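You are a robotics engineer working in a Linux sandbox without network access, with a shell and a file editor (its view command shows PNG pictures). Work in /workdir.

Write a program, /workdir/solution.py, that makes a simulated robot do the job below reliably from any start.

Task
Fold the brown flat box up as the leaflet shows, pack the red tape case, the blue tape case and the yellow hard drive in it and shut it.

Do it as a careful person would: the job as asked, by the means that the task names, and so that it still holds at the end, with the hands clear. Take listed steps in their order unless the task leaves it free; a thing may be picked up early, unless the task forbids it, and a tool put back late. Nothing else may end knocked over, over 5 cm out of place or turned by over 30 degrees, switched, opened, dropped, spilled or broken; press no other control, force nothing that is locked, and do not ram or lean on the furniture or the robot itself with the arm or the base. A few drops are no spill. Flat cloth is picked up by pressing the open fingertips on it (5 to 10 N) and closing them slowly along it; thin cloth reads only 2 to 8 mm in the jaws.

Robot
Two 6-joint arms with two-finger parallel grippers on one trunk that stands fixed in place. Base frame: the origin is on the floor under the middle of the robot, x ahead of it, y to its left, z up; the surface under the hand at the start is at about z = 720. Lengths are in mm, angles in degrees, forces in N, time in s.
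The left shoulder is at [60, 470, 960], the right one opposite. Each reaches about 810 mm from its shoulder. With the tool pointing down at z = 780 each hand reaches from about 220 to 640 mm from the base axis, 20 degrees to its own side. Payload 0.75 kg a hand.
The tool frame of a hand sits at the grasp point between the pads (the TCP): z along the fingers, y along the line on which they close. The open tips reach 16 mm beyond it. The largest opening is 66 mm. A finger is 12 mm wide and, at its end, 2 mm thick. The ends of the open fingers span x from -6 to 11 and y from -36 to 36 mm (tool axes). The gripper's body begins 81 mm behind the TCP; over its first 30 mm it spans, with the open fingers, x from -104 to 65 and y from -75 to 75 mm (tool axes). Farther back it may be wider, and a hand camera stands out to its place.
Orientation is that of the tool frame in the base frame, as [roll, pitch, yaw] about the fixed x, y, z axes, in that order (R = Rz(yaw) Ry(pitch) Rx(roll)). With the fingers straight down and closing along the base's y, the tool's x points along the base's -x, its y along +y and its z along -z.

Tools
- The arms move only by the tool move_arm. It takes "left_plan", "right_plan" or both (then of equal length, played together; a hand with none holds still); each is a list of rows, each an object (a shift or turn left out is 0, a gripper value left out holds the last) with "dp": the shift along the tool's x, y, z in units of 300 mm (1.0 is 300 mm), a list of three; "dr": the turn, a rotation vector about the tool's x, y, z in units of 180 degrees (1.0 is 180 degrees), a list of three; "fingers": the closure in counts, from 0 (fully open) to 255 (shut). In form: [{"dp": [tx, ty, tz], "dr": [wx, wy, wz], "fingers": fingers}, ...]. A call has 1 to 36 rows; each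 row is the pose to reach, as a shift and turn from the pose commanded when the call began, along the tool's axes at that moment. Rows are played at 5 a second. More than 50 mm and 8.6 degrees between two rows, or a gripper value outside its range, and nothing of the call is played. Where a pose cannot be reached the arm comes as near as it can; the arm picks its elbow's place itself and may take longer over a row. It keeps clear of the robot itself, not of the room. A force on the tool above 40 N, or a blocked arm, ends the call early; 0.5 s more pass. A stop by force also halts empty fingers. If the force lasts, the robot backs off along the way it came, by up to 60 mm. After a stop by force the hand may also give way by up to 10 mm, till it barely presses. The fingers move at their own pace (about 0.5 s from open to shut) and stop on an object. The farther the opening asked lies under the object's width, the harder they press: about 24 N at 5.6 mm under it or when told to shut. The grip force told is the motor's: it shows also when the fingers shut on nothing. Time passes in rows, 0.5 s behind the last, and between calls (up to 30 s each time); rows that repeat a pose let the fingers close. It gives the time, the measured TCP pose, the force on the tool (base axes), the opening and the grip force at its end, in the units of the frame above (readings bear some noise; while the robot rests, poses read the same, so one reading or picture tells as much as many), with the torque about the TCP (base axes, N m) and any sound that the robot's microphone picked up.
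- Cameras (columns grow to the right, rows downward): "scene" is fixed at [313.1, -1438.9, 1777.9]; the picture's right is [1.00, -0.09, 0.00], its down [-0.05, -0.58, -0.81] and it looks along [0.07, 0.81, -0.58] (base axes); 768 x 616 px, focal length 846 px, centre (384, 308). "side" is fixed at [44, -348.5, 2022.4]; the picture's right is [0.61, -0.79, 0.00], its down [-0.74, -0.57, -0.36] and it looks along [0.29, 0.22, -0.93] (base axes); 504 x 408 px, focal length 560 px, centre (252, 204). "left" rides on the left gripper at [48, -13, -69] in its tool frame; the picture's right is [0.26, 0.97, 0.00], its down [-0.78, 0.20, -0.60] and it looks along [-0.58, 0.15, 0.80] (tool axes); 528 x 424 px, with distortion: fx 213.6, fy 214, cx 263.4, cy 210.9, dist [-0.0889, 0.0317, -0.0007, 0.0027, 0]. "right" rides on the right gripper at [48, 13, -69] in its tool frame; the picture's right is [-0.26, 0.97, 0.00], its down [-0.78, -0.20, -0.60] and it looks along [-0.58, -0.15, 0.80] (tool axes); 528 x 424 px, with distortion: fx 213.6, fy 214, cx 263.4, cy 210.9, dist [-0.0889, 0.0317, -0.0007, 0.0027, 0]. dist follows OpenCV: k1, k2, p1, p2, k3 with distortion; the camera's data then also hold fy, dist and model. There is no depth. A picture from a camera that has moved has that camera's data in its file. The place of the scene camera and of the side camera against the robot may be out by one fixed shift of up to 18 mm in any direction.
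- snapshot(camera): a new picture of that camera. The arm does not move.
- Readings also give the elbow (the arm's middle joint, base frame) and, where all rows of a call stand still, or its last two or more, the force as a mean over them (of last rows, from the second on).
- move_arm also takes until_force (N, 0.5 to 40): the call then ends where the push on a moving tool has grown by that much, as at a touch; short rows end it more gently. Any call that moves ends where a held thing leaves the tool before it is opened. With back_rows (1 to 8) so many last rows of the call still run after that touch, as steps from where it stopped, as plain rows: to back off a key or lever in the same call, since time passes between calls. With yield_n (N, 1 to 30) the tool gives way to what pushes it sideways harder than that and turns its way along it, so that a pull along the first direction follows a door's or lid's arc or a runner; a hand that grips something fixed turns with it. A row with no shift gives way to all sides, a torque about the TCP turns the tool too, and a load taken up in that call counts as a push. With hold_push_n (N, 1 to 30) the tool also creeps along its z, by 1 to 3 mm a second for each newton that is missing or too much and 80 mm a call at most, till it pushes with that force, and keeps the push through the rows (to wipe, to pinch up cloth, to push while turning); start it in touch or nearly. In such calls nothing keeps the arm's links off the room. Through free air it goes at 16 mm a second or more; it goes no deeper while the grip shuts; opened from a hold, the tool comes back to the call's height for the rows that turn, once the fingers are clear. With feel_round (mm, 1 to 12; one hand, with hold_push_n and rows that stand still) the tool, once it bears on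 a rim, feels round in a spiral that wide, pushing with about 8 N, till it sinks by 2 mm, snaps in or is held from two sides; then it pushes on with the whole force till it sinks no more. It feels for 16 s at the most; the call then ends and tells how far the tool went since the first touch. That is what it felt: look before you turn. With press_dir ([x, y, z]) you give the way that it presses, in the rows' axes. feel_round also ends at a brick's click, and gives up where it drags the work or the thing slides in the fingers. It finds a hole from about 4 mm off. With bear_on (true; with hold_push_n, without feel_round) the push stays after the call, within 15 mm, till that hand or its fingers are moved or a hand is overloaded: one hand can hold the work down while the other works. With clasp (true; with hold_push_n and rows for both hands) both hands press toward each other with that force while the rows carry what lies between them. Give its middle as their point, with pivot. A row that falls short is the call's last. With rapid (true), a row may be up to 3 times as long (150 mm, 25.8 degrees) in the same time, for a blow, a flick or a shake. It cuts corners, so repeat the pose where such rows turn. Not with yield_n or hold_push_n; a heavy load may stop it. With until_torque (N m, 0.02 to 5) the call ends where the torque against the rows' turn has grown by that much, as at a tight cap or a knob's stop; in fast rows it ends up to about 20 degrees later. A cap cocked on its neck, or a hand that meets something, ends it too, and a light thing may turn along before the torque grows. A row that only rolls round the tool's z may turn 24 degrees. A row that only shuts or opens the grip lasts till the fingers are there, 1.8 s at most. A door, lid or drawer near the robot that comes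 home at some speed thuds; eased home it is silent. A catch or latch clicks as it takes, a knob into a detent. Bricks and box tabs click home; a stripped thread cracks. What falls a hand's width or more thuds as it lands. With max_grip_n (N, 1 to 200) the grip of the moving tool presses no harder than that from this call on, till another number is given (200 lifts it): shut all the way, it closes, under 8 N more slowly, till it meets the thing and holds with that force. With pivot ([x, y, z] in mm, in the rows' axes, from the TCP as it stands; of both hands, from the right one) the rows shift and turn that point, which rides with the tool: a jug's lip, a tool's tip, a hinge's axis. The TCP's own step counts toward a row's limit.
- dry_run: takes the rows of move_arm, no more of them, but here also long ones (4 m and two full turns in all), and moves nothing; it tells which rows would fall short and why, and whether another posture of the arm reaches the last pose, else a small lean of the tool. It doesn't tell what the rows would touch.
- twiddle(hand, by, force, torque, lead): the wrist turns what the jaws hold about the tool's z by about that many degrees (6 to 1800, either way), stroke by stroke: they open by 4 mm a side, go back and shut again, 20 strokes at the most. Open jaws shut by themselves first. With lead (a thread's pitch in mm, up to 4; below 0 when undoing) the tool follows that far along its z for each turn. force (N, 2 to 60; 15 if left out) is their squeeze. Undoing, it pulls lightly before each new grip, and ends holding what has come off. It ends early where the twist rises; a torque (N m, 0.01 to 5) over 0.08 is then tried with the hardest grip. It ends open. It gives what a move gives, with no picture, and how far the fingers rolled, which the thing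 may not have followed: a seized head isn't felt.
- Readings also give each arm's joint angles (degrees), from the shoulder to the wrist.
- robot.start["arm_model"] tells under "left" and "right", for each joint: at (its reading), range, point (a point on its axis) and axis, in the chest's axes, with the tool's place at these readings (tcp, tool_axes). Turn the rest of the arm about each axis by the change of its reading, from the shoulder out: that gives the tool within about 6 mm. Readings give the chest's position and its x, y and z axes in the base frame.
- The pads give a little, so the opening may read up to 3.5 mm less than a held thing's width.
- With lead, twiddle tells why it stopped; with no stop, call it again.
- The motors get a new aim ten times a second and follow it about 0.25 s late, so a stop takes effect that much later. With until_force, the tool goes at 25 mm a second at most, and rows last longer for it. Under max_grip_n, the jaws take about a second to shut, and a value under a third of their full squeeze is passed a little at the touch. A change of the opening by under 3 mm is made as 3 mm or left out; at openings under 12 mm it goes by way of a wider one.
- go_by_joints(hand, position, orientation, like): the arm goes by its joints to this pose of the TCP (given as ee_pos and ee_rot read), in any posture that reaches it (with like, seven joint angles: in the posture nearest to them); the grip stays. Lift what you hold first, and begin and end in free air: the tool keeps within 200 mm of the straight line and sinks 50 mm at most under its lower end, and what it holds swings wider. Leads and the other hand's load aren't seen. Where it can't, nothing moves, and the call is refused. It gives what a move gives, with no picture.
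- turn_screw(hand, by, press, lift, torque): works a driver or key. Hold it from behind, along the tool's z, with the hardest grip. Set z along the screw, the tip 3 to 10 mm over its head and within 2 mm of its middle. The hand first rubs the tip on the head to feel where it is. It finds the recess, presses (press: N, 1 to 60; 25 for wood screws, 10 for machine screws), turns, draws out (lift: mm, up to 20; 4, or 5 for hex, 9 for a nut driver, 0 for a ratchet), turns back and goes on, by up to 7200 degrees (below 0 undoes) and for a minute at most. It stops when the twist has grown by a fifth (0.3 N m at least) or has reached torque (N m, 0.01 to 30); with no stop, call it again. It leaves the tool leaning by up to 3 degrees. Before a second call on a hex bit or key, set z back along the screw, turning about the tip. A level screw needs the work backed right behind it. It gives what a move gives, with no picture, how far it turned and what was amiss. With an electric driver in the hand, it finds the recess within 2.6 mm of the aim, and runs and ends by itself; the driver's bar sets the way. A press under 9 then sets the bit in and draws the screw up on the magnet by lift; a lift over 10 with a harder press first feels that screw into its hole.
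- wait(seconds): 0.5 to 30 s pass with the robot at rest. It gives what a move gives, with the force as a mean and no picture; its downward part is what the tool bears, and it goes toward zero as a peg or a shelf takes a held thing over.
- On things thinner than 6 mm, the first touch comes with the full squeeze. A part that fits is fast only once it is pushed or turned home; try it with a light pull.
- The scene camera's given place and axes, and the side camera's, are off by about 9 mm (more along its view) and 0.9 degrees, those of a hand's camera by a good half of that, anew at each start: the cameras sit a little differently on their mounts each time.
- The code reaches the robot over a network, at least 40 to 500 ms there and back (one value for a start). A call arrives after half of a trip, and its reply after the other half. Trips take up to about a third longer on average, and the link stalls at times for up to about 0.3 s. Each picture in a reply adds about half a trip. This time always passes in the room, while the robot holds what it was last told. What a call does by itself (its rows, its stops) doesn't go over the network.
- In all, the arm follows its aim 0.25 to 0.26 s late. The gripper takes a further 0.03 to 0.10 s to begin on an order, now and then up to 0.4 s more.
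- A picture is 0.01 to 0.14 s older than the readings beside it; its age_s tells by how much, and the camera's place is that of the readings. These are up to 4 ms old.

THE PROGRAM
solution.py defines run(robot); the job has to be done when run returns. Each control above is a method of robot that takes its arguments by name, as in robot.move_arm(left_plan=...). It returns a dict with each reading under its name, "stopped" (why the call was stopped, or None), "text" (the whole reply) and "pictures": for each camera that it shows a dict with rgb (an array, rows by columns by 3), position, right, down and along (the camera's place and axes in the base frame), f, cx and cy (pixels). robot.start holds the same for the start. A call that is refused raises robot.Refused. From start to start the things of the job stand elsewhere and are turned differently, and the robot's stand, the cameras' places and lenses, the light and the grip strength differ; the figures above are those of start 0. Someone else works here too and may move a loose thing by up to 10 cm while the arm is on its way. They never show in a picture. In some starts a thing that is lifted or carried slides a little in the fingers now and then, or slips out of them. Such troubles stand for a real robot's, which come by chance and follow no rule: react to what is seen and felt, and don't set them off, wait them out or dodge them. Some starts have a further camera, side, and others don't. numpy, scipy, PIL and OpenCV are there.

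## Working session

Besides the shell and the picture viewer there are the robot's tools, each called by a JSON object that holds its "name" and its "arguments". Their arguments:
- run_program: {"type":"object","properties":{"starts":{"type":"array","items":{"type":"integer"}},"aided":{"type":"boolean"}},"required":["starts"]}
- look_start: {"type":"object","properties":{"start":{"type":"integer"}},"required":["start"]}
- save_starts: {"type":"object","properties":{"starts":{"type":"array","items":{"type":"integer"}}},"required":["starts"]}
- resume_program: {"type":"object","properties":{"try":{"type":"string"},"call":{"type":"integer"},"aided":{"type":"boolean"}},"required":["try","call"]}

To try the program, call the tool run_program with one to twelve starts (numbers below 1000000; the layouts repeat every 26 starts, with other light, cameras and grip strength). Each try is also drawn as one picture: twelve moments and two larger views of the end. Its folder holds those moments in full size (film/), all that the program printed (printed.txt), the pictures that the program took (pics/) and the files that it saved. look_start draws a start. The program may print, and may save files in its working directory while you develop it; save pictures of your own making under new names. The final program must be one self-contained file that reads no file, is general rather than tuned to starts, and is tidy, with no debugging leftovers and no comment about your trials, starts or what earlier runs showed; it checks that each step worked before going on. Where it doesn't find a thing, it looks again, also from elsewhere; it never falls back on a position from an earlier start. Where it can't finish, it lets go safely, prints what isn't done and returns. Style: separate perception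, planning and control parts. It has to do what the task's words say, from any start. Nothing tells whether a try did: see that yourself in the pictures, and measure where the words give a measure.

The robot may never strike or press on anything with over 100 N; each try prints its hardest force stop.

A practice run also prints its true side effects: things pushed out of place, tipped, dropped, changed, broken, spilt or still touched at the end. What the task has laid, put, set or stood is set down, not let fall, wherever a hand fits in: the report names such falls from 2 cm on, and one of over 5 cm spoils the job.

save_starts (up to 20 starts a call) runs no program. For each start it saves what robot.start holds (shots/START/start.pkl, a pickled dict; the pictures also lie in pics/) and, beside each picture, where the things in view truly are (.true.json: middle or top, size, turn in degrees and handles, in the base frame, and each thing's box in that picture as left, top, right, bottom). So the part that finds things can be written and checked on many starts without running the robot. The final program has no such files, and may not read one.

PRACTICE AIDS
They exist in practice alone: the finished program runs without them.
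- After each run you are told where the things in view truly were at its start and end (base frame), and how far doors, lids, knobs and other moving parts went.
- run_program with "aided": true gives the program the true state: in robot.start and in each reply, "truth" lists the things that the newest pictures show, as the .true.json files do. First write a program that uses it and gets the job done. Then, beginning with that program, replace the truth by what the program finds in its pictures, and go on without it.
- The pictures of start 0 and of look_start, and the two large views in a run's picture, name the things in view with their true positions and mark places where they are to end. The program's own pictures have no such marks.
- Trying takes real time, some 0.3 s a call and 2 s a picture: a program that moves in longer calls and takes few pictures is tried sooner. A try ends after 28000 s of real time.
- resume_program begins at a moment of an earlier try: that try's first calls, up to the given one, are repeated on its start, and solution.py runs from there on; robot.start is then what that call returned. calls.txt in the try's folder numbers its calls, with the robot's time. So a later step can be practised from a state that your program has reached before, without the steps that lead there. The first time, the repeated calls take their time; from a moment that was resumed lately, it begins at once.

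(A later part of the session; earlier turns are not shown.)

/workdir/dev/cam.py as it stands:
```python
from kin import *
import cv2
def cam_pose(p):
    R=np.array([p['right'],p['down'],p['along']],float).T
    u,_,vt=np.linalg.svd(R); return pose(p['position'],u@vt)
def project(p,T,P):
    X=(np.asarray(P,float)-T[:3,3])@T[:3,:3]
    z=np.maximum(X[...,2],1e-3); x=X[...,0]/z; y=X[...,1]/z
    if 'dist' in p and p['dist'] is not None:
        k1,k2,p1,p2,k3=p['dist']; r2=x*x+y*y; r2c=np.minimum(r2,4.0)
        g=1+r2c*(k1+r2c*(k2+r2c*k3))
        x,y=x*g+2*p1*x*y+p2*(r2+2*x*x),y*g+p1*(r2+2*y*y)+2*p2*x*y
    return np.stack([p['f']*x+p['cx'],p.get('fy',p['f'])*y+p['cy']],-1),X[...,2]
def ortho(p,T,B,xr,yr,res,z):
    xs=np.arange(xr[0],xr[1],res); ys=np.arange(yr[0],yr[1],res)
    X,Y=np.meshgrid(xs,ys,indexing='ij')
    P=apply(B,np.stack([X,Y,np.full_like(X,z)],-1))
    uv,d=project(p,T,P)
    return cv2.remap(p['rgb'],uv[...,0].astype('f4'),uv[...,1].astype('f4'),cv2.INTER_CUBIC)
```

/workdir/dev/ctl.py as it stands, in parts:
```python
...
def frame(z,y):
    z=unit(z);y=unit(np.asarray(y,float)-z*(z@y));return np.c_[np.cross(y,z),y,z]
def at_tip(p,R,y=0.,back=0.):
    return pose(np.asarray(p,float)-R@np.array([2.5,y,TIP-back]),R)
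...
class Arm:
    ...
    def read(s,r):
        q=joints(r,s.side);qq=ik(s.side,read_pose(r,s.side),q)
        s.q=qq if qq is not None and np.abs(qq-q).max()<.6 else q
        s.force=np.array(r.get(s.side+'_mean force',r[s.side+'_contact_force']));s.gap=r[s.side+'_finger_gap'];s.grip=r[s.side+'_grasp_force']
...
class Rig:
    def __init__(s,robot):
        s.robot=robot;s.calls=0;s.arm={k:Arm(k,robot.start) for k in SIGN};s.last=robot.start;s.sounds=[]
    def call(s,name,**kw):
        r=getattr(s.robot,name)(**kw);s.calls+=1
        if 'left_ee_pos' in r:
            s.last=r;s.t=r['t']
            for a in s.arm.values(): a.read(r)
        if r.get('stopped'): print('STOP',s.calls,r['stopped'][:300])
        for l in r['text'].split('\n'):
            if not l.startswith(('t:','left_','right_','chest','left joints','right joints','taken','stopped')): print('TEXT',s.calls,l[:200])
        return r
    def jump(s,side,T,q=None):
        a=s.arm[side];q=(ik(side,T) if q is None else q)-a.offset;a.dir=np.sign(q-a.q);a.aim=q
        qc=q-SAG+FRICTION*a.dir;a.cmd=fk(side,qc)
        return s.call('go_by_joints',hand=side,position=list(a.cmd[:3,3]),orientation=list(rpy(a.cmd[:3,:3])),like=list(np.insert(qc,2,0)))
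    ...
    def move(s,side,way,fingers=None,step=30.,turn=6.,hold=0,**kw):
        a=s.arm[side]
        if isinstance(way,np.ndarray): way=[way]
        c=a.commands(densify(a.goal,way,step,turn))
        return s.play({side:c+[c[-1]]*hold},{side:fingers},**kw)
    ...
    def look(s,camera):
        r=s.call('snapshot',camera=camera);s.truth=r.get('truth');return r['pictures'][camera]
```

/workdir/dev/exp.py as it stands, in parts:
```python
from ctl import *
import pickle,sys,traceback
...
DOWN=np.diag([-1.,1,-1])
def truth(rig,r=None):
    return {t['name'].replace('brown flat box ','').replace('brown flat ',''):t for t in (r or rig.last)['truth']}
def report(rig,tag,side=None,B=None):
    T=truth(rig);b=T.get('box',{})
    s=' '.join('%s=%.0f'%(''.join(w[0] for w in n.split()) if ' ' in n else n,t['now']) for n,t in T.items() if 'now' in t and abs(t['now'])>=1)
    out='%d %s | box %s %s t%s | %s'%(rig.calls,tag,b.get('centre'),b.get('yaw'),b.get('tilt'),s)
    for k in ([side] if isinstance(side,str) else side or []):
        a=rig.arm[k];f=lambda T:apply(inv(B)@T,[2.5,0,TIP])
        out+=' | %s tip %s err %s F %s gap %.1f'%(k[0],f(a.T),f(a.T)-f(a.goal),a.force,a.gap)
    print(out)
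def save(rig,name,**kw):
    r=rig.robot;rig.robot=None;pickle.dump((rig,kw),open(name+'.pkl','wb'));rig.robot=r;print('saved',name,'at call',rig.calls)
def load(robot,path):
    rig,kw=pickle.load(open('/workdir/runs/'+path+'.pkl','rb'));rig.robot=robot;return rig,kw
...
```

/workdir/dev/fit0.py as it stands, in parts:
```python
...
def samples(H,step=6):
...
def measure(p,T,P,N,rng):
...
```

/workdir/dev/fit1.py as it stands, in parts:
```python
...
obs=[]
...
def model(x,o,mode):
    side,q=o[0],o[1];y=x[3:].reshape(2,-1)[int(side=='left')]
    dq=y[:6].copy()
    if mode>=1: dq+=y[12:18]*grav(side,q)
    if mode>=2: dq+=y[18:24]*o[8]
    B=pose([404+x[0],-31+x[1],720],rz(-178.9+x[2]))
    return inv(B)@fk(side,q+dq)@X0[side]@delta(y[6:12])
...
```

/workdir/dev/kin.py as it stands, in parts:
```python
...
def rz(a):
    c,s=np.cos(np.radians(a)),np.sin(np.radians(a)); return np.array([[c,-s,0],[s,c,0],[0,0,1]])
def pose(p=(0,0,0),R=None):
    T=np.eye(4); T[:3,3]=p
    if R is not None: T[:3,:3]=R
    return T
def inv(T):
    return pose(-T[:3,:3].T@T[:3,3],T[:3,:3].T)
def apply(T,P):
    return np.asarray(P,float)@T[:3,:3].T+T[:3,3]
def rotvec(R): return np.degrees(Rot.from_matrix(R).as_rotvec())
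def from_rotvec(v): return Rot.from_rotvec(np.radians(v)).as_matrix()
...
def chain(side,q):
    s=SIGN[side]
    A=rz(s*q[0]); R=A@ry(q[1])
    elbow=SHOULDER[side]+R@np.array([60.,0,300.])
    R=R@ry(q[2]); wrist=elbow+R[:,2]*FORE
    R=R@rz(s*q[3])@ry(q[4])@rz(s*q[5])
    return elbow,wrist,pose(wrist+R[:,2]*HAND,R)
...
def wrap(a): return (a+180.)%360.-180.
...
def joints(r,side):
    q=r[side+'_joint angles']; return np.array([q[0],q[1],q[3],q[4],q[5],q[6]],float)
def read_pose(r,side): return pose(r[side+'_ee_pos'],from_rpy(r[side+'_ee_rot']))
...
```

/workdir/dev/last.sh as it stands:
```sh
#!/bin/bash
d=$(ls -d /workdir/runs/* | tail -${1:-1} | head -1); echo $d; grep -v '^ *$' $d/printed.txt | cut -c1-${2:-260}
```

```bash
cd /workdir/dev; cat > fit4.py <<'EOF'
# bundle: outline + calibration, using linear-light edges
from fit0 import *
import fit0
log,pics=pickle.load(open('../runs/004_start20/log.pkl','rb'))
H,Ts,ok=pickle.load(open('fit0.pkl','rb'))
exec('def grav'+open('fit1.py').read().split('def grav')[1].split('for mode')[0])
def measure2(p,T,P,N,rng,gam):
    m,n,g=measure(p,T,P,N,rng)
    rgb=(p['rgb']/255.)**gam;lum=cv2.GaussianBlur((rgb[...,0]*.6+rgb[...,1]*.4).astype('f4'),(0,0),.8)
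    s=np.arange(-2,2.01,.1);Q=m[:,None]+s[None,:,None]*n[:,None]
    f=lambda o:map_coordinates(lum,[Q[...,1]+o*n[:,None,1],Q[...,0]+o*n[:,None,0]],order=3,mode='nearest')
    d=f(-.75)-f(.75);w=np.maximum(d-.6*d.max(1,keepdims=True),0)+1e-9
    return m+((w*s).sum(1)/w.sum(1))[:,None]*n,n,g
for gam in (1.0,2.2):
    P,N,I=samples(H,7);obs=[];sg=np.sign(P[:,0])
    for k,(side,li,p) in enumerate(pics):
        if ok[k][0]>.6 or ok[k][1]<60: continue
        m,n,g=measure2(p,Ts[k],P,N,3,gam)
        Tr=read_pose(log[li][2],side);q=ik(side,Tr,joints(log[li][2],side));qp=joints(log[li-1][2],side)
        obs.append((side,q,inv(Tr)@cam_pose(p),p,g,m[g],n[g],Ts[k],np.sign(q-qp)))
    X0={s:[o[2] for o in obs if o[0]==s][0] for s in SIGN}
    i=I[:,0].astype(int);t=I[:,1:2]
    def pts(dH):
        G=H+dH.reshape(-1,2);Q=G[i]*(1-t)+G[i+1]*t;return np.c_[Q[:,0]*sg,Q[:,1],np.full(len(Q),3.0)]
    def res(xx):
        x=xx[:51];z=xx[51:54];Q=pts(xx[54:]);y=x[3:].reshape(2,-1)
        return np.concatenate([((project(o[3],model(x,o,2),Q[o[4]])[0]+z[:2]-o[5])*o[6]).sum(1)+z[2] for o in obs]+[x[:3]/[20,.3,20],y[:,:6].ravel()/2,y[:,6:9].ravel()/4,y[:,9:12].ravel()/.3,y[:,12:].ravel(),z,xx[54:]/2])
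    r=least_squares(res,np.zeros(54+H.size),loss='soft_l1',f_scale=.3,max_nfev=15)
    print(gam,'rms',np.sqrt(np.mean(r.fun**2)),np.median(abs(r.fun)),r.x[:3],'px',r.x[51:54]);print(r.x[3:51].reshape(2,-1))
    print([tuple(v) for k,v in enumerate((H+r.x[54:].reshape(-1,2)).round(1).tolist())])
EOF
time python3 fit4.py
```

```text
1.0 rms 0.47725994112881487 0.18625796231813124 [-0.24 -0.08 -0.29] px [-0.51 -0.97 -0.13]
[[-0.73 -0.13  0.46  1.8   0.97 -0.24  2.18  1.2   6.83  0.24  0.21 -0.97 -0.   -0.2  -0.56  0.13  0.09  0.    0.02  0.04  0.05  0.01  0.02 -0.02]
 [ 0.4   0.12 -0.06 -0.38  0.05 -1.43 -0.07  0.82  2.05 -0.06 -0.15  0.45  0.   -0.19 -0.14  0.07 -0.05 -0.    0.01  0.01  0.02 -0.    0.02  0.02]]
[(-0.0, -167.0), (39.5, -167.0), (40.0, -169.9), (73.0, -169.9), (73.5, -166.9), (96.3, -167.0), (99.5, -119.4), (102.8, -119.4), (102.8, -73.2), (105.0, -73.2), (105.0, -128.7), (132.8, -128.7), (143.1, -109.0), (143.0, -73.2), (145.0, -73.2), (144.9, 73.2), (143.0, 73.2), (143.2, 104.7), (133.2, 124.7), (105.0, 124.6), (105.0, 73.2), (102.8, 73.2), (102.8, 119.6), (97.0, 119.6), (97.6, 125.7), (111.2, 131.8), (123.3, 147.1), (132.6, 165.6), (132.6, 244.1), (96.6, 257.9), (97.0, 266.5), (92.0, 266.5), (81.0, 299.2), (-0.0, 299.2)]
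2.2 rms 0.5466169083821858 0.21596480294635573 [ 0.55  0.13 -0.2 ] px [-0.7  -0.95 -0.36]
[[-0.76  0.32  0.35  1.75  1.05 -0.12  1.57  1.91  5.22  0.24  0.36 -1.16  0.   -0.35 -0.84 -0.08 -0.07  0.    0.04  0.04  0.05  0.01  0.02  0.01]
 [ 0.3   0.06  0.07 -0.36  0.07 -1.11  0.07  0.87  1.54 -0.06 -0.37  0.74  0.   -0.15 -0.29  0.   -0.09  0.    0.02  0.01  0.03 -0.01  0.03  0.03]]
[(-0.0, -167.6), (39.5, -167.6), (40.0, -170.6), (73.0, -170.6), (73.5, -167.6), (96.7, -167.7), (99.9, -119.4), (102.8, -119.4), (102.8, -73.2), (105.0, -73.2), (105.0, -129.3), (133.1, -129.3), (143.5, -109.6), (143.5, -73.2), (145.4, -73.2), (145.5, 73.2), (143.6, 73.2), (143.8, 104.9), (133.6, 125.0), (105.0, 124.8), (105.0, 73.2), (102.8, 73.2), (102.8, 119.6), (97.0, 119.6), (97.6, 125.9), (111.4, 132.0), (123.5, 147.1), (133.2, 166.2), (133.2, 245.0), (96.9, 258.7), (97.0, 266.5), (92.7, 266.7), (81.3, 300.1), (-0.0, 300.2)]
real	0m31.363s
user	0m37.332s
sys	0m0.252s
```

```bash
cd /workdir
cd dev; cat > box.py <<'EOF'
from cam import *
TABLE=720.0; CARD=3.0
def mirrored(half): return [(-x,y) for x,y in reversed(half)]
def symmetric(half): return half+mirrored(half)
_SIDE=[(101.5,-73.2),(145,-73.2),(145,73.2),(101.5,73.2)]
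_FEAR=[(105,-73.2),(105,-128.7),(132.8,-128.7),(143.1,-109),(143.1,-73.2)]
_BEAR=[(105,73.2),(143.1,73.2),(143.1,104.7),(133.2,124.7),(105,124.7)]
_WING=[(97,125.5),(104.5,127.6),(111.2,131.8),(117.6,138.6),(123.3,147.1),(128.4,156),(132.6,165.6),(132.6,244.1),(97,257.8)]
# name: parent, point on the hinge, hinge axis, outline in the flat blank
PANELS={
 'floor':(None,None,None,symmetric([(101.5,-76.5),(101.5,76.5)])),
 'front':('floor',(0,-76.5),(-1,0),symmetric([(102.8,-119.4),(102.8,-76.5)])),
 'top':('front',(0,-119.4),(-1,0),symmetric([(99.1,-126.3),(99.5,-119.4)])),
 'inner':('top',(0,-126.3),(-1,0),symmetric([(39.5,-167),(40,-169.9),(73,-169.9),(73.5,-167),(96.3,-167),(99.1,-126.3)])),
 'back':('floor',(0,76.5),(1,0),symmetric([(102.8,76.5),(102.8,119.6)])),
 'lid':('back',(0,119.6),(1,0),symmetric([(97,119.6),(97,263.2)])),
 'tuck':('lid',(0,262.5),(1,0),symmetric([(92.5,262.5),(81,299.2)])),
}
for _s,_n in((1,'R'),(-1,'L')):
    _m=(lambda o:o) if _s>0 else mirrored
    PANELS['side'+_n]=('floor',(_s*101.5,0),(0,-_s),_m(_SIDE))
    PANELS['fear'+_n]=('side'+_n,(0,-73.2),(-1,0),_m(_FEAR))
    PANELS['bear'+_n]=('side'+_n,(0,73.2),(1,0),_m(_BEAR))
    PANELS['wing'+_n]=('lid',(_s*97,0),(0,-_s),_m(_WING))
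HINGES=[n for n in PANELS if n!='floor']
def hinge_turn(name,angle):
    _,point,axis,_=PANELS[name]
    p=np.array([point[0],point[1],CARD/2]);R=from_rotvec(np.array([axis[0],axis[1],0.])*angle)
    return pose(p-R@p,R)
def panel_frames(angles):
    F={'floor':np.eye(4)}
    for n in HINGES: F[n]=F[PANELS[n][0]]@hinge_turn(n,angles.get(n,0.))
    return F
def box_pose(x,y,yaw): return pose([x,y,TABLE],rz(yaw))
def inside(poly,P):
    poly=np.asarray(poly,float);x,y=P[...,0],P[...,1];hit=np.zeros(x.shape,bool)
    for (x0,y0),(x1,y1) in zip(poly,np.roll(poly,-1,0)):
        if y0!=y1: hit^=((y0>y)!=(y1>y))&(x<x0+(y-y0)*(x1-x0)/(y1-y0))
    return hit
def on_blank(P): return np.any([inside(v[3],P) for v in PANELS.values()],0)
def blank_edge(step=6.):
    """Points on the flat blank's outline, with their outward normals."""
    P=[];N=[]
    for v in PANELS.values():
        poly=np.array(v[3],float)
        for a,b in zip(poly,np.roll(poly,-1,0)):
            L=np.linalg.norm(b-a)
            if L<7: continue
            n=int(round(L/step));d=(b-a)/L
            for t in (np.arange(n)+.5)/n: P.append(a+(b-a)*t);N.append([d[1],-d[0]])
    P,N=np.array(P),np.array(N);free=~on_blank(P+N)&~on_blank(P+7*N)
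    return np.c_[P[free],np.full(free.sum(),CARD)],np.c_[N[free],np.zeros(free.sum())]
EOF
sed -i "s/return np.stack(\[p\['f'\]\*x+p\['cx'\],p.get('fy',p\['f'\])\*y+p\['cy'\]\],-1)/return np.stack([p['f']*x+p['cx']-.5,p.get('fy',p['f'])*y+p['cy']-.5],-1)/" cam.py
cat > see.py <<'EOF'
from box import *
from scipy.optimize import least_squares
from scipy.ndimage import map_coordinates
EDGE_P,EDGE_N=blank_edge()
def delta(x): return pose(x[:3],from_rotvec(x[3:6]))
def twist(T): return np.r_[T[:3,3],rotvec(T[:3,:3])]
def cardness(rgb):
    rgb=rgb.astype('f4');r,g,b=rgb[...,0],rgb[...,1],rgb[...,2]
    warm=np.clip(((r-b)/(r+30)-.13)/.12,0,1)*np.clip(((g-b)/(r-b+1)-.25)/.15,0,1)
    return warm*np.clip((r-50)/50,0,1)
def in_view(p,uv,z,m=0):
    h,w=p['rgb'].shape[:2];return (z>15)&(uv[...,0]>=m)&(uv[...,0]<w-m)&(uv[...,1]>=m)&(uv[...,1]<h-m)
def find_blank(views,res=5.):
    """Coarse place of the flat blank from (picture, camera pose) pairs: x, y, yaw, score."""
    xs=np.arange(-100,1050,res);ys=np.arange(-850,650,res);X,Y=np.meshgrid(xs,ys,indexing='ij')
    G=np.stack([X,Y,np.full_like(X,TABLE+CARD)],-1);total=np.zeros(X.shape,'f4');weight=np.zeros(X.shape,'f4')
    for p,T in views:
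        uv,z=project(p,T,G);rgb=cv2.remap(cv2.blur(p['rgb'],(3,3)),uv[...,0].astype('f4'),uv[...,1].astype('f4'),cv2.INTER_LINEAR)
        w=in_view(p,uv,z)*np.where(rgb.max(2)<45,.25,1.)
        total+=w*(2*cardness(rgb)-1);weight+=w
    score=(total/np.maximum(weight,1)).astype('f4')
    k=np.arange(-66,67)*res;K=np.stack([*np.meshgrid(k,k,indexing='ij'),np.zeros((133,133))],-1);best=(-9,)
    for yaw in range(0,360,4):
        m=on_blank(K@rz(yaw)).astype('u1');ring=cv2.dilate(m,np.ones((11,11),'u1'))-m
        c=cv2.filter2D(score,-1,(m/m.sum()-ring/ring.sum()).astype('f4'),borderType=cv2.BORDER_CONSTANT)
        i,j=np.unravel_index(c.argmax(),c.shape)
        if c[i,j]>best[0]: best=(float(c[i,j]),xs[i],ys[j],yaw)
    return best[1],best[2],best[3],best[0]
class Picture:
    def __init__(s,p):
        s.p=p;rgb=cv2.GaussianBlur(p['rgb'].astype('f4'),(0,0),.8)
        s.lum=.6*rgb[...,0]+.4*rgb[...,1];s.warm=(rgb[...,0]-rgb[...,2])/(rgb.sum(2)+30)
    def outline(s,T,P,N,reach):
        """Where the bright card ends near the points P, searched along their normals in the picture."""
        uv,z=project(s.p,T,P);t=project(s.p,T,P+np.cross([0,0,1],N))[0]-uv
        n=np.c_[t[:,1],-t[:,0]]/(np.linalg.norm(t,axis=1)[:,None]+1e-9);n*=np.sign(((project(s.p,T,P+N)[0]-uv)*n).sum(1))[:,None]
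        k=np.arange(-reach,reach+.01,.5);Q=uv[:,None]+k[None,:,None]*n[:,None]
        f=lambda im,o:map_coordinates(im,[Q[...,1]+o*n[:,None,1],Q[...,0]+o*n[:,None,0]],order=1,mode='nearest')
        g=f(s.lum,-.75)-f(s.lum,.75);a,b=f(s.lum,-3),f(s.lum,3.5)
        ok=(f(s.warm,-3)>.06)&(b>.13*a)&(b<.75*a)
        i=np.clip((g*ok).argmax(1),1,len(k)-2);r=np.arange(len(P));g0,g1,g2=g[r,i-1],g[r,i],g[r,i+1]
        sub=np.clip((g0-g2)/(2*np.minimum(g0-2*g1+g2,-1e-6)),-1,1)*.5
        return uv+(k[i]+sub)[:,None]*n,n,ok[r,i]&(g1>10)&in_view(s.p,uv,z,6)
    def fit_blank(s,T,reaches=(30,20,12,6,3,2.5),slack=(30,5)):
        """Camera pose in the blank's frame, its information matrix and the number of outline points that agree."""
        T0=T;prior=1/np.repeat(slack,3)
        for reach in reaches:
            m,n,g=s.outline(T,EDGE_P,EDGE_N,reach)
            if g.sum()<20: return T,np.zeros((6,6)),0
            res=lambda x:((project(s.p,T@delta(x),EDGE_P[g])[0]-m[g])*n[g]).sum(1)
            for _ in range(4):
                r=res(np.zeros(6));J=np.array([res(d)-r for d in np.eye(6)*1e-3]).T*1e3
                w=1/(1+(r/(reach/5))**2)/(reach/5)**2;H=J.T@(J*w[:,None])
                T=T@delta(-np.linalg.solve(H+np.diag(prior**2),J.T@(w*r)+prior**2*twist(inv(T0)@T)))
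        return T,H/8,int((np.abs(res(np.zeros(6)))<.8).sum())
EOF
cat > t_find.py <<'EOF'
from see import *
import pickle,json,time
np.set_printoptions(precision=1,suppress=True,linewidth=200)
print(len(EDGE_P))
for s in range(26):
    d=pickle.load(open(f'../shots/{s}/start.pkl','rb'));T={}
    for c in d['pictures']:
        for t in json.load(open(f'../shots/{s}/pics/000_{c}.true.json'))['things']: T[t['name']]=t
    b=T['brown flat box'];t0=time.time()
    x,y,yaw,sc=find_blank([(p,cam_pose(p)) for p in d['pictures'].values()])
    out=''
    for c in ('scene','side','right','left'):
        p=d['pictures'][c];Tc,H,n=Picture(p).fit_blank(inv(box_pose(x,y,yaw))@cam_pose(p));Bc=cam_pose(p)@inv(Tc)
        out+=' | %s %d'%(c,n)+(' %s'%(Bc[:3,3]-b['centre']) if c in('scene','right') else '')
    print(s,'%.0f %.0f %.0f sc %.2f'%(x-b['centre'][0],y-b['centre'][1],wrap(yaw-b['yaw']),sc),out,'%.1fs'%(time.time()-t0))
EOF
python3 t_find.py
```

```text
260/workdir/dev/see.py:9: RuntimeWarning: divide by zero encountered in divide
  warm=np.clip(((r-b)/(r+30)-.13)/.12,0,1)*np.clip(((g-b)/(r-b+1)-.25)/.15,0,1)
/workdir/dev/see.py:9: RuntimeWarning: invalid value encountered in divide
  warm=np.clip(((r-b)/(r+30)-.13)/.12,0,1)*np.clip(((g-b)/(r-b+1)-.25)/.15,0,1)
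Traceback (most recent call last):
  File "/workdir/dev/t_find.py", line 10, in <module>
    x,y,yaw,sc=find_blank([(p,cam_pose(p)) for p in d['pictures'].values()])
               ~~~~~~~~~~^^^^^^^^^^^^^^^^^^^^^^^^^^^^^^^^^^^^^^^^^^^^^^^^^^^
  File "/workdir/dev/see.py", line 28, in find_blank
    return best[1],best[2],best[3],best[0]
           ~~~~^^^
IndexError: tuple index out of range
```

```bash
cd /workdir/dev; sed -i 's|(g-b)/(r-b+1)|(g-b)/np.maximum(r-b,1)|' see.py; python3 t_find.py
```

```text
260
0 -21 -5 1 sc 1.30  | scene 256 [-26.5  -1.5  17. ] | side 184 | right 217 [-3.7 -5.2  6. ] | left 42 0.6s
1 -1 11 2 sc 1.29  | scene 238 [24.7 38.4  9.7] | side 216 | right 207 [-1.6  5.6 -0. ] | left 55 0.6s
2 -19 3 0 sc 1.49  | scene 243 [-27.8   4.2  -2.3] | side 214 | right 202 [-5.5  6.8 -3.8] | left 65 0.6s
3 -1 -9 -1 sc 1.54  | scene 240 [-10.5 -24.5  14.6] | side 236 | right 234 [ 1.5  6.8 -2.2] | left 55 0.6s
4 5 8 2 sc 1.43  | scene 158 [ -5.    6.9 -27.2] | side 212 | right 125 [-12.5  11.9   6.7] | left 33 0.6s
5 4 -5 2 sc 1.48  | scene 252 [33.3 -8.  -9.1] | side 210 | right 223 [ 6.5 -2.5 -0.8] | left 47 0.6s
6 -14 -5 1 sc 1.28  | scene 236 [  0.9 -16.5 -20.6] | side 179 | right 233 [-24.3  -4.7  -6.1] | left 48 0.6s
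7 -8 4 3 sc 1.37  | scene 255 [-4.4 -8.  -9.7] | side 223 | right 202 [ 4.3 12.9  4.2] | left 30 0.6s
8 -6 -6 2 sc 0.98  | scene 218 [-32.9 -22.4 -51.9] | side 202 | right 207 [-1.4 -2.  -5.6] | left 72 0.6s
9 -10 7 -1 sc 1.41  | scene 251 [-17.1  23.4 -24.3] | side 249 | right 194 [ 5.1 21.3  4.5] | left 58 0.6s
10 6 -8 -2 sc 1.45  | scene 222 [ 7.5 12.5 -9.8] | side 193 | right 224 [  5.5 -15.2   4.5] | left 56 0.6s
11 -5 6 1 sc 1.43  | scene 256 [ -5.1  -5.9 -11.4] | side 218 | right 219 [-0.1 12.5 -7.2] | left 44 0.6s
12 -10 4 0 sc 1.59  | scene 199 [-10.8   4.4  -5.9] | side 237 | right 210 [ 5.9 -6.3  0.2] | left 66 0.6s
13 1 12 0 sc 1.45  | scene 247 [ 4.3 23.  -9. ] | side 218 | right 215 [ 12.9 -15.7   6.6] | left 88 0.6s
14 -5 -5 2 sc 1.63  | scene 220 [-7.6  8.3  9. ] | side 205 | right 138 [-0.4 10.9  6.2] | left 47 0.6s
15 -7 -1 -1 sc 1.31  | scene 249 [  2.9  -9.1 -30.3] | side 205 | right 178 [-4.7  7.3 -2. ] | left 35 0.6s
16 -2 6 -1 sc 1.47  | scene 251 [-11.5  -1.6  -8. ] | side 241 | right 226 [10.9 12.2  5. ] | left 84 0.6s
17 -5 -18 2 sc 1.11  | scene 223 [-10.2 -25.5  -3.1] | side 226 | right 202 [12.2  6.3  7.1] | left 32 0.6s
18 4 12 0 sc 1.45  | scene 252 [-0.6  6.   9.6] | side 220 | right 208 [-6.2 -0.4 -2.1] | left 38 0.6s
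19 -4 7 1 sc 1.52  | scene 190 [-15.2  -5.   -9.3] | side 239 | right 205 [-2.2 13.3  4.8] | left 47 0.6s
20 -14 1 3 sc 1.29  | scene 225 [ -8.5   0.6 -12.8] | side 229 | right 200 [1.7 1.4 4. ] | left 18 0.6s
21 7 -10 0 sc 1.31  | scene 251 [ 10.2 -12.8  -4.3] | side 241 | right 216 [-23.4   9.8  -7. ] | left 44 0.6s
22 7 3 1 sc 1.46  | scene 245 [13.6  0.5  9.2] | side 227 | right 200 [-0.6 24.1 -1.7] | left 86 0.6s
23 -13 9 1 sc 1.39  | scene 251 [-1.9  2.1 -2.4] | side 190 | right 248 [-19.1  18.8   4.1] | left 81 0.6s
24 0 2 1 sc 1.72  | scene 242 [ 0.2 -3.5  1.6] | side 209 | right 149 [6.3 5.6 2.7] | left 51 0.6s
25 9 13 -3 sc 1.56  | scene 252 [  8.8  15.  -12. ] | side 206 | right 177 [ 7.7  8.9 -0.4] | left 56 0.6s
```

```bash
cd /workdir/dev; cat > t_leaf.py <<'EOF'
from see import *
import pickle,json
np.set_printoptions(precision=1,suppress=True,linewidth=200)
def quad(p):
    rgb=cv2.GaussianBlur(p['rgb'],(0,0),1).astype('f4');r,g,b=rgb[...,0],rgb[...,1],rgb[...,2]
    m=((r>130)&((r-b)/r<.27)).astype('u1');m=cv2.morphologyEx(m,cv2.MORPH_OPEN,np.ones((3,3)))
    m=cv2.morphologyEx(m,cv2.MORPH_CLOSE,np.ones((5,5)))
    cs,_=cv2.findContours(m,cv2.RETR_EXTERNAL,cv2.CHAIN_APPROX_NONE);c=max(cs,key=cv2.contourArea);h=cv2.convexHull(c)
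    return cv2.approxPolyDP(h,8,True)[:,0].astype(float)
for s in (2,5,13,15,16,21,23,0,3,7,10,18):
    d=pickle.load(open(f'../shots/{s}/start.pkl','rb'));T={}
    for t in json.load(open(f'../shots/{s}/pics/000_side.true.json'))['things']: T[t['name']]=t
    b=T['brown flat box'];B=box_pose(*b['centre'][:2],b['yaw'])
    p=d['pictures']['side'];Tc,H,n=Picture(p).fit_blank(inv(B)@cam_pose(p));q=quad(p)
    p2=d['pictures']['scene'];Tc2,H,n=Picture(p2).fit_blank(inv(B)@cam_pose(p2));q2=quad(p2)
    def ray(p,T,u): return T[:3,3],unit(T[:3,:3]@[(u[0]+.5-p['cx'])/p['f'],(u[1]+.5-p['cy'])/p['f'],1])
    unit=lambda v:v/np.linalg.norm(v);out=[]
    for u in q:
        best=[]
        for v in q2:
            (a,da),(c,dc)=ray(p,B@Tc,u),ray(p2,B@Tc2,v);t=np.linalg.lstsq(np.c_[da,-dc],c-a,rcond=None)[0];X=a+da*t[0];Y=c+dc*t[1]
            if 700<X[2]<1100: best.append((np.linalg.norm(X-Y),(X+Y)/2))
        if best and min(best,key=lambda z:z[0])[0]<10: out.append(min(best,key=lambda z:z[0])[1])
    print(s,b['centre'][:2],b['yaw'],len(q),len(q2),*[o.round(0) for o in out])
EOF
python3 t_leaf.py
```

```text
2 [514.0, -208.0] -172.0 4 7 [836. 187. 981.] [ 883. -230.  986.] [680. 154. 746.]
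5 [481.0, -235.0] 154.0 5 5 [791.  35. 983.] [ 787. -412.  725.] [648. -19. 728.]
13 [444.0, -167.0] -172.0 4 4 [ 755. -408.  987.] [ 607. -402.  728.] [627.  17. 725.] [775.  12. 983.]
15 [462.0, -174.0] -171.0 5 5 [ 660. -342.  725.] [621.  77. 724.] [765.  88. 986.]
16 [397.0, -71.0] 173.0 5 5 [763.  95. 982.] [ 633. -333.  726.] [612.  84. 726.]
21 [463.0, -100.0] -176.0 4 6 [778. 206. 988.] [635. 159. 756.]
23 [413.0, -169.0] 167.0 7 5 [ 587. -252.  729.] [601. 163. 729.]
0 [446.0, -185.0] 179.0 4 4 [715. 105. 985.] [ 832. -295.  986.] [ 688. -341.  728.] [574.  65. 722.]
3 [396.0, -86.0] 165.0 5 6 [697. 122. 986.] [ 827. -366.  720.] [ 667. -264.  894.]
7 [438.0, -79.0] -175.0 4 5 [713. 259. 987.] [ 788. -153.  986.] [ 643. -182.  723.] [569. 230. 725.]
10 [404.0, -102.0] 166.0 5 5 [741. 129. 983.] [ 721. -291.  989.] [594. 136. 717.]
18 [491.0, -222.0] 164.0 4 6 [799. 180. 974.] [ 906. -222.  982.] [ 764. -263.  721.] [653. 133. 729.]/workdir/dev/t_leaf.py:6: RuntimeWarning: divide by zero encountered in divide
  m=((r>130)&((r-b)/r<.27)).astype('u1');m=cv2.morphologyEx(m,cv2.MORPH_OPEN,np.ones((3,3)))
/workdir/dev/t_leaf.py:6: RuntimeWarning: invalid value encountered in divide
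  m=((r>130)&((r-b)/r<.27)).astype('u1');m=cv2.morphologyEx(m,cv2.MORPH_OPEN,np.ones((3,3)))
```

```bash
cd /workdir/dev
python3 -c "
from see import *
import pickle,json
np.set_printoptions(precision=1,suppress=True,linewidth=200)
def ray(p,T,u):
    v=T[:3,:3]@[(u[0]+.5-p['cx'])/p['f'],(u[1]+.5-p['cy'])/p['f'],1];return T[:3,3],v
for s,us in ((0,[(222,527),(222,541),(247,150),(80,150),(243,600)]),(9,[(420*1.2,(613-513)*1.2),(420*1.2,(638-513)*1.2),(0,(808-513)*1.2),(0,(862-513)*1.2)]),(7,[(270*1.2,512*1.2),(767,285*1.2)]),(3,[(350*1.2,(915-513)*1.2),(600*1.2,(785-513)*1.2)]),(20,[(420,385*1.2),(767,232*1.2)])):
    d=pickle.load(open(f'../shots/{s}/start.pkl','rb'));b=json.load(open(f'../shots/{s}/pics/000_side.true.json'))['things'][0];B=box_pose(*b['centre'][:2],b['yaw'])
    p=d['pictures']['scene'];Tc,H,n=Picture(p).fit_blank(inv(B)@cam_pose(p))
    for u in us:
        a,v=ray(p,B@Tc,u);print(s,*[a+v*(z-a[2])/v[2] for z in (830,780,720)])
"
```

```text
0 [ 176.8 -635.7  830. ] [ 169.6 -593.7  780. ] [ 161.1 -543.3  720. ]
0 [ 177.8 -659.9  830. ] [ 170.7 -619.2  780. ] [ 162.2 -570.4  720. ]
0 [187.7 562.9 830. ] [181.2 668.6 780. ] [173.3 795.4 720. ]
0 [-230.8  605.   830. ] [-259.6  712.9  780. ] [-294.1  842.5  720. ]
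0 [ 208.5 -756.6  830. ] [ 203.1 -721.   780. ] [ 196.5 -678.3  720. ]
9 [174.  589.9 830. ] [114.  680.8 780. ] [ 41.9 789.8 720. ]
9 [251.6 485.3 830. ] [198.3 567.  780. ] [134.4 665.  720. ]
9 [ 115.8 -397.4  830. ] [  50.6 -393.1  780. ] [ -27.6 -388.   720. ]
9 [ 222.8 -437.7  830. ] [ 167. -437.  780.] [ 100.  -436.1  720. ]
7 [151.2 285.1 830. ] [183.9 267.9 780. ] [223.2 247.3 720. ]
7 [ 181.9 -272.   830. ] [ 217.5 -342.5  780. ] [ 260.3 -427.1  720. ]
3 [177.3  70.8 830. ] [197.   59.4 780. ] [220.6  45.8 720. ]
3 [ 199.5 -444.7  830. ] [ 220.3 -480.7  780. ] [ 245.2 -524.   720. ]
20 [192.3 136.  830. ] [220.4 110.8 780. ] [254.1  80.5 720. ]
20 [ 137.9 -317.8  830. ] [ 161.5 -380.5  780. ] [ 189.9 -455.7  720. ]
```

```bash
cd /workdir/dev; cat > clear.py <<'EOF'
from box import *
def _grid(xs,ys,zs): return np.array([(x,y,z) for x in xs for y in ys for z in zs],float)
def finger_points(gap_mm):
    """Points on the skin of both fingers, in the tool frame."""
    P=[]
    for back in (0,4,9,15,22,30,40,52,66,88):
        inner=.078*back;outer=min(1.6+.42*back,26.);lo,hi=np.interp(back,[0,66,72,88],[-3.5,-27,-19,-19]),np.interp(back,[0,66,72,88],[8.5,29,19,19])
        P+=[(x,s*(gap_mm/2+y),16-back) for x in (lo,(lo+hi)/2,hi) for y in (inner,outer) for s in (1,-1)]
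    return np.array(P)
def body_points(side):
    """Points on the skin of the gripper's body and wrist, in the tool frame."""
    cam=np.array([52,13*SIGN[side],-76.])
    return np.vstack([_grid((-20,0,20),np.linspace(-75,75,7),(-73,-100)),_grid((-40,28),(-24,24),(-90,-135)),
        _grid((-65,-90,-105),(-23,0,23),(-100,-140)),_grid((-116,),(-23,23),(-112,-125)),_grid((-13,13),(-13,13),(-10,12))+cam,
        _grid((-28,28),(-28,28),(-165,-200,-225))])
BODY={k:body_points(k) for k in SIGN}
def arm_points(side,q,gap_mm):
    elbow,wrist,T=chain(side,q);t=np.linspace(0,1,7)[:,None]
    P=np.vstack([apply(T,finger_points(gap_mm)),apply(T,BODY[side]),elbow+(wrist-elbow)*t])
    return P,np.r_[np.zeros(len(P)-7),np.full(7,35.)]
def block_distance(P,T,half):
    d=np.abs((P-T[:3,3])@T[:3,:3])-half
    return np.linalg.norm(np.maximum(d,0),axis=-1)+np.minimum(d.max(-1),0)
STAND=(pose([-30,0,800]),np.array([212,660,32.]))
def reachable(side,T,margin=6.,near=None):
    q=ik(side,T,near)
    return q if q is not None and (q>LIMITS[:,0]+margin).all() and (q<LIMITS[:,1]-margin).all() and q[2]>20 else None
EOF
cat > calib.py <<'EOF'
from see import *
from ctl import *
from clear import *
class Calibration:
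    """Joint offsets and camera mounts, fitted to pictures of the flat blank."""
    def __init__(s,start):
        s.mount={k:inv(read_pose(start,k))@cam_pose(start['pictures'][k]) for k in SIGN}
        for k in SIGN: s.mount[k][:3,3]=[48,13*SIGN[k],-69]
        s.mount.update({k:cam_pose(p) for k,p in start['pictures'].items() if k not in SIGN})
        s.shift={k:np.zeros(6) for k in s.mount};s.offset={k:np.zeros(6) for k in SIGN};s.seen=[];s.places=[]
    def camera(s,name,q=None,offset=None,shift=None):
        T=s.mount[name]@delta(s.shift[name] if shift is None else shift)
        return fk(name,q+(s.offset[name] if offset is None else offset))@T if name in SIGN else T
    def add(s,name,q,T,H):
        C=np.linalg.inv(H+1e-6*np.eye(6))+np.diag(np.repeat([.5,.1] if name in SIGN else [.3,.02],3)**2)
        s.seen.append((name,q,T,np.linalg.cholesky(np.linalg.inv(C)).T,len(s.places)-1))
    def solve(s):
        names=list(s.mount);n=len(names)
        def split(x): return dict(zip(names,x[:6*n].reshape(-1,6))),dict(zip(SIGN,x[6*n:6*n+12].reshape(2,6))),x[6*n+12:].reshape(-1,3)
        spread=np.concatenate([np.repeat([3.5,.35] if k in SIGN else [12,.7],3) for k in names]+[np.full(12,1.5)])
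        def res(x):
            shift,offset,places=split(x)
            return np.concatenate([x[:len(spread)]/spread]+[W@twist(inv(box_pose(*places[i])@T)@s.camera(k,q,offset.get(k),shift[k])) for k,q,T,W,i in s.seen])
        x=np.concatenate([s.shift[k] for k in names]+[s.offset[k] for k in SIGN]+s.places)
        r=least_squares(res,x,loss='soft_l1',f_scale=2.)
        s.shift,s.offset,places=split(r.x);s.places=list(places)
        return np.sqrt((r.fun[len(spread):].reshape(-1,6)**2).mean(1))
def survey_poses(side,cal,B,count,other):
    rng=np.random.default_rng(1);found=[];DOWN=np.diag([-1.,1,-1]);p=other
    for _ in range(1500):
        pos=[rng.uniform(300,450),B[1,3]+SIGN[side]*-rng.uniform(-60,220),rng.uniform(850,940)]
        R=from_rotvec([SIGN[side]*rng.uniform(-15,50),rng.uniform(-25,15),0])@rz(rng.uniform(-90,90))@DOWN
        q=reachable(side,pose(pos,R),12.)
        if q is None or q[4]<20 or abs(q[3])>80: continue
        P,r=arm_points(side,q,66)
        if P[:,0].max()>560 or (block_distance(P,*STAND)-r).min()<30: continue
        uv,z=project(p,inv(B)@cal.camera(side,q),EDGE_P)
        n=(in_view(p,uv,z,15)&(uv[:,1]<190+110*(abs(uv[:,0]-263)<70))).sum()
        found.append((n,q))
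        if len(found)>300: break
    found.sort(key=lambda f:-f[0]);Q=np.array([q for n,q in found[:max(len(found)//3,count)]]);w=np.array([2,2,2,1.5,1.5,1]);chosen=[Q[0]]
    while len(chosen)<count: chosen.append(Q[np.min([np.linalg.norm((Q-c)*w,axis=1) for c in chosen],0).argmax()])
    return sorted(chosen,key=lambda q:q[5])
PARK={k:pose([300,-SIGN[k]*400,1000],np.diag([-1.,1,-1])) for k in SIGN}
def calibrate(rig,start,count=7):
    cal=Calibration(start);x,y,yaw,sc=find_blank([(p,cam_pose(p)) for p in start['pictures'].values()]);cal.places.append(np.array([x,y,yaw],float))
    def take(name,p=None):
        p=p or rig.look(name);q=rig.arm[name].q.copy() if name in SIGN else None
        T,H,n=Picture(p).fit_blank(inv(box_pose(*cal.places[-1]))@cal.camera(name,q))
        if n>50: cal.add(name,q,T,H);cal.solve()
        return n
    take('right',start['pictures']['right'])
    rig.jump('right',PARK['right'])
    for side in ('left','right'):
        ns=[]
        for q in survey_poses(side,cal,box_pose(*cal.places[-1]),count,start['pictures'][side]):
            rig.jump(side,fk(side,q),q);ns.append(take(side))
        print(side,ns)
        if side=='left':
            rig.jump(side,PARK[side]);print([take(k) for k in cal.mount if k not in SIGN])
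    print('res',cal.solve().round(1));print('place',cal.places,'\noffset',cal.offset,'\nshift',cal.shift)
    for k in SIGN: rig.arm[k].offset=cal.offset[k]
    return cal
EOF
python3 - <<'EOF'
import re
s=open('ctl.py').read()
s=s.replace("            for a in s.arm.values(): a.read(r)\n","            for a in s.arm.values(): a.read(r)\n            s.log.append((s.calls,{k:(ik(k,a.cmd,a.q),a.q.copy(),a.force.copy(),r[k+'_torque']) for k,a in s.arm.items()}))\n").replace("s.sounds=[]","s.log=[]")
open('ctl.py','w').write(s)
s=open('exp.py').read()
s=s.replace("from ctl import *","from calib import *")+'''
def pick(side,T):
    """the half turn about z that keeps the wrist nearer its middle"""
    U=T@pose([5,0,0],rz(180));qs=[ik(side,X) for X in (T,U)]
    if qs[0] is None: raise ValueError('reach')
    return T[:3,:3] if abs(qs[0][5])<abs(qs[1][5]) else U[:3,:3]
def guard(main):
    def run(robot):
        try: main(robot)
        except Exception: traceback.print_exc(file=sys.stdout)
        print(' '*3000)
    return run
'''
open('exp.py','w').write(s)
EOF
cat > ../solution.py <<'EOF'
import sys; sys.path.insert(0,'/workdir/dev')
from exp import *
@guard
def run(robot):
    rig=Rig(robot);cal=calibrate(rig,robot.start);B=box_pose(*cal.places[-1]);RB=B[:3,:3]
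    rig.jump('right',PARK['right']);rig.look('scene')
    save(rig,'cal',B=B,cal=cal)
    # stiffness test on the bare table
    for side,p,z in (('right',[300,-520,720],[0,0,-1]),('left',[330,170,720],[0,0,-1]),('left',[330,170,720],[.3,-.6,-1])):
        R=pick(side,pose(p,frame(z,[0,1,0])));p=np.array(p,float);I=np.eye(4)
        rig.jump(side,at_tip(p+[0,0,100],R));rig.move(side,at_tip(p+[0,0,12],R),fingers=255,step=15)
        for d in ([0,0,-3],[0,0,-10],[0,0,-20],[8,0,-20],[0,8,-20],[-8,0,-20],[0,-8,-20]):
            rig.move(side,at_tip(p+d,R),step=6,hold=2);report(rig,'press %s'%d,side,I)
        rig.move(side,at_tip(p+[0,0,100],R))
    save(rig,'end')
EOF
```

```text
(no output)
```

{"name": "run_program", "arguments": {"starts": [17], "aided": true}}

```text
start 17: the program ran to its end; ended at 91 s after 64 calls; force stops 18, the hardest at 61 N; side effects: none; picture: runs/007_start17/film.png
truly, at the start (base frame, mm): brown flat box middle [400.0, -77.0, 721.0], turned -178.0 degrees; red tape case middle [481.0, 347.0, 740.0], turned 28.0 degrees; brown flat box inside top [400.0, -79.0, 723.0], turned -178.0 degrees; blue tape case middle [521.0, 272.0, 740.0], turned 28.0 degrees; yellow hard drive middle [561.0, 197.0, 740.0], turned 28.0 degrees; brown flat box right side middle [277.0, -81.0, 721.0], turned to 0.0 degrees (shut 90.0, open 0.0); brown flat box right front ear middle [274.0, 19.0, 721.0], turned to -0.0 degrees (shut 90.0, open 0.0); brown flat box right back ear middle [280.0, -178.0, 721.0], turned to 0.0 degrees (shut 90.0, open 0.0); brown flat box front wall middle [397.0, 21.0, 721.0], turned to -0.0 degrees (shut 90.0, open 0.0); brown flat box wall top middle [397.0, 46.0, 721.0], turned to -0.0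 degrees (shut 90.0, open 0.0); brown flat box back wall middle [403.0, -176.0, 721.0], turned to -0.0 degrees (shut 90.0, open 0.0); brown flat box inner wall middle [396.0, 70.0, 721.0], turned to 0.0 degrees (shut 90.0, open 0.0); brown flat box right lid wing middle [293.0, -275.0, 721.0], turned to 0.0 degrees (shut 90.0, open 0.0); brown flat box lid middle [406.0, -269.0, 721.0], turned to 0.0 degrees (shut 90.0, open 0.0); brown flat box left side middle [523.0, -74.0, 721.0], turned to 0.0 degrees (shut 90.0, open 0.0); small work board middle [521.0, 272.0, 726.0], turned 28.0 degrees
truly, at the end (base frame, mm): brown flat box middle [400.0, -77.0, 721.0], turned -178.0 degrees; red tape case middle [481.0, 347.0, 740.0], turned 28.0 degrees; brown flat box inside top [400.0, -79.0, 723.0], turned -178.0 degrees; blue tape case middle [521.0, 272.0, 740.0], turned 28.0 degrees; yellow hard drive middle [561.0, 197.0, 740.0], turned 28.0 degrees; brown flat box inner wall middle [396.0, 70.0, 721.0], turned to 0.0 degrees (shut 90.0, open 0.0); brown flat box wall top middle [397.0, 46.0, 721.0], turned to -0.0 degrees (shut 90.0, open 0.0); brown flat box right front ear middle [274.0, 19.0, 721.0], turned to -0.0 degrees (shut 90.0, open 0.0); brown flat box front wall middle [397.0, 21.0, 721.0], turned to -0.0 degrees (shut 90.0, open 0.0); brown flat box lid flap middle [408.0, -357.0, 721.0], turned to 0.0 degrees (shut 90.0, open 0.0); small work board middle [521.0, 272.0, 726.0], turned 28.0 degrees; blue synthesiser plug middle [541.0, -540.0, 727.0], turned -90.0 degrees; blue synthesiser plug middle [541.0, -498.0, 727.0], turned -90.0 degrees; brown flat box right lid wing middle [293.0, -275.0, 721.0], turned to 0.0 degrees (shut 90.0, open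 0.0); yellow synthesiser plug middle [541.0, -582.0, 727.0], turned -90.0 degrees; red synthesiser plug middle [541.0, -456.0, 727.0], turned -90.0 degrees
truly, parts that move: brown flat box right side turns from 90 (shut) to 0 (open) degrees: 0 at the start, 0 to 0 on the way, 0 at the end; brown flat box right front ear turns from 90 (shut) to 0 (open) degrees: -0 at the start, -0 to -0 on the way, -0 at the end; brown flat box right back ear turns from 90 (shut) to 0 (open) degrees: 0 at the start, 0 to 0 on the way, 0 at the end; brown flat box front wall turns from 90 (shut) to 0 (open) degrees: -0 at the start, -0 to -0 on the way, -0 at the end; brown flat box wall top turns from 90 (shut) to 0 (open) degrees: -0 at the start, -0 to -0 on the way, -0 at the end; brown flat box back wall turns from 90 (shut) to 0 (open) degrees: -0 at the start, -0 to -0 on the way, -0 at the end; brown flat box inner wall turns from 90 (shut) to 0 (open) degrees: 0 at the start, 0 to 0 on the way, 0 at the end; brown flat box right lid wing turns from 90 (shut) to 0 (open) degrees: 0 at the start, 0 to 0 on the way, 0 at the end
```

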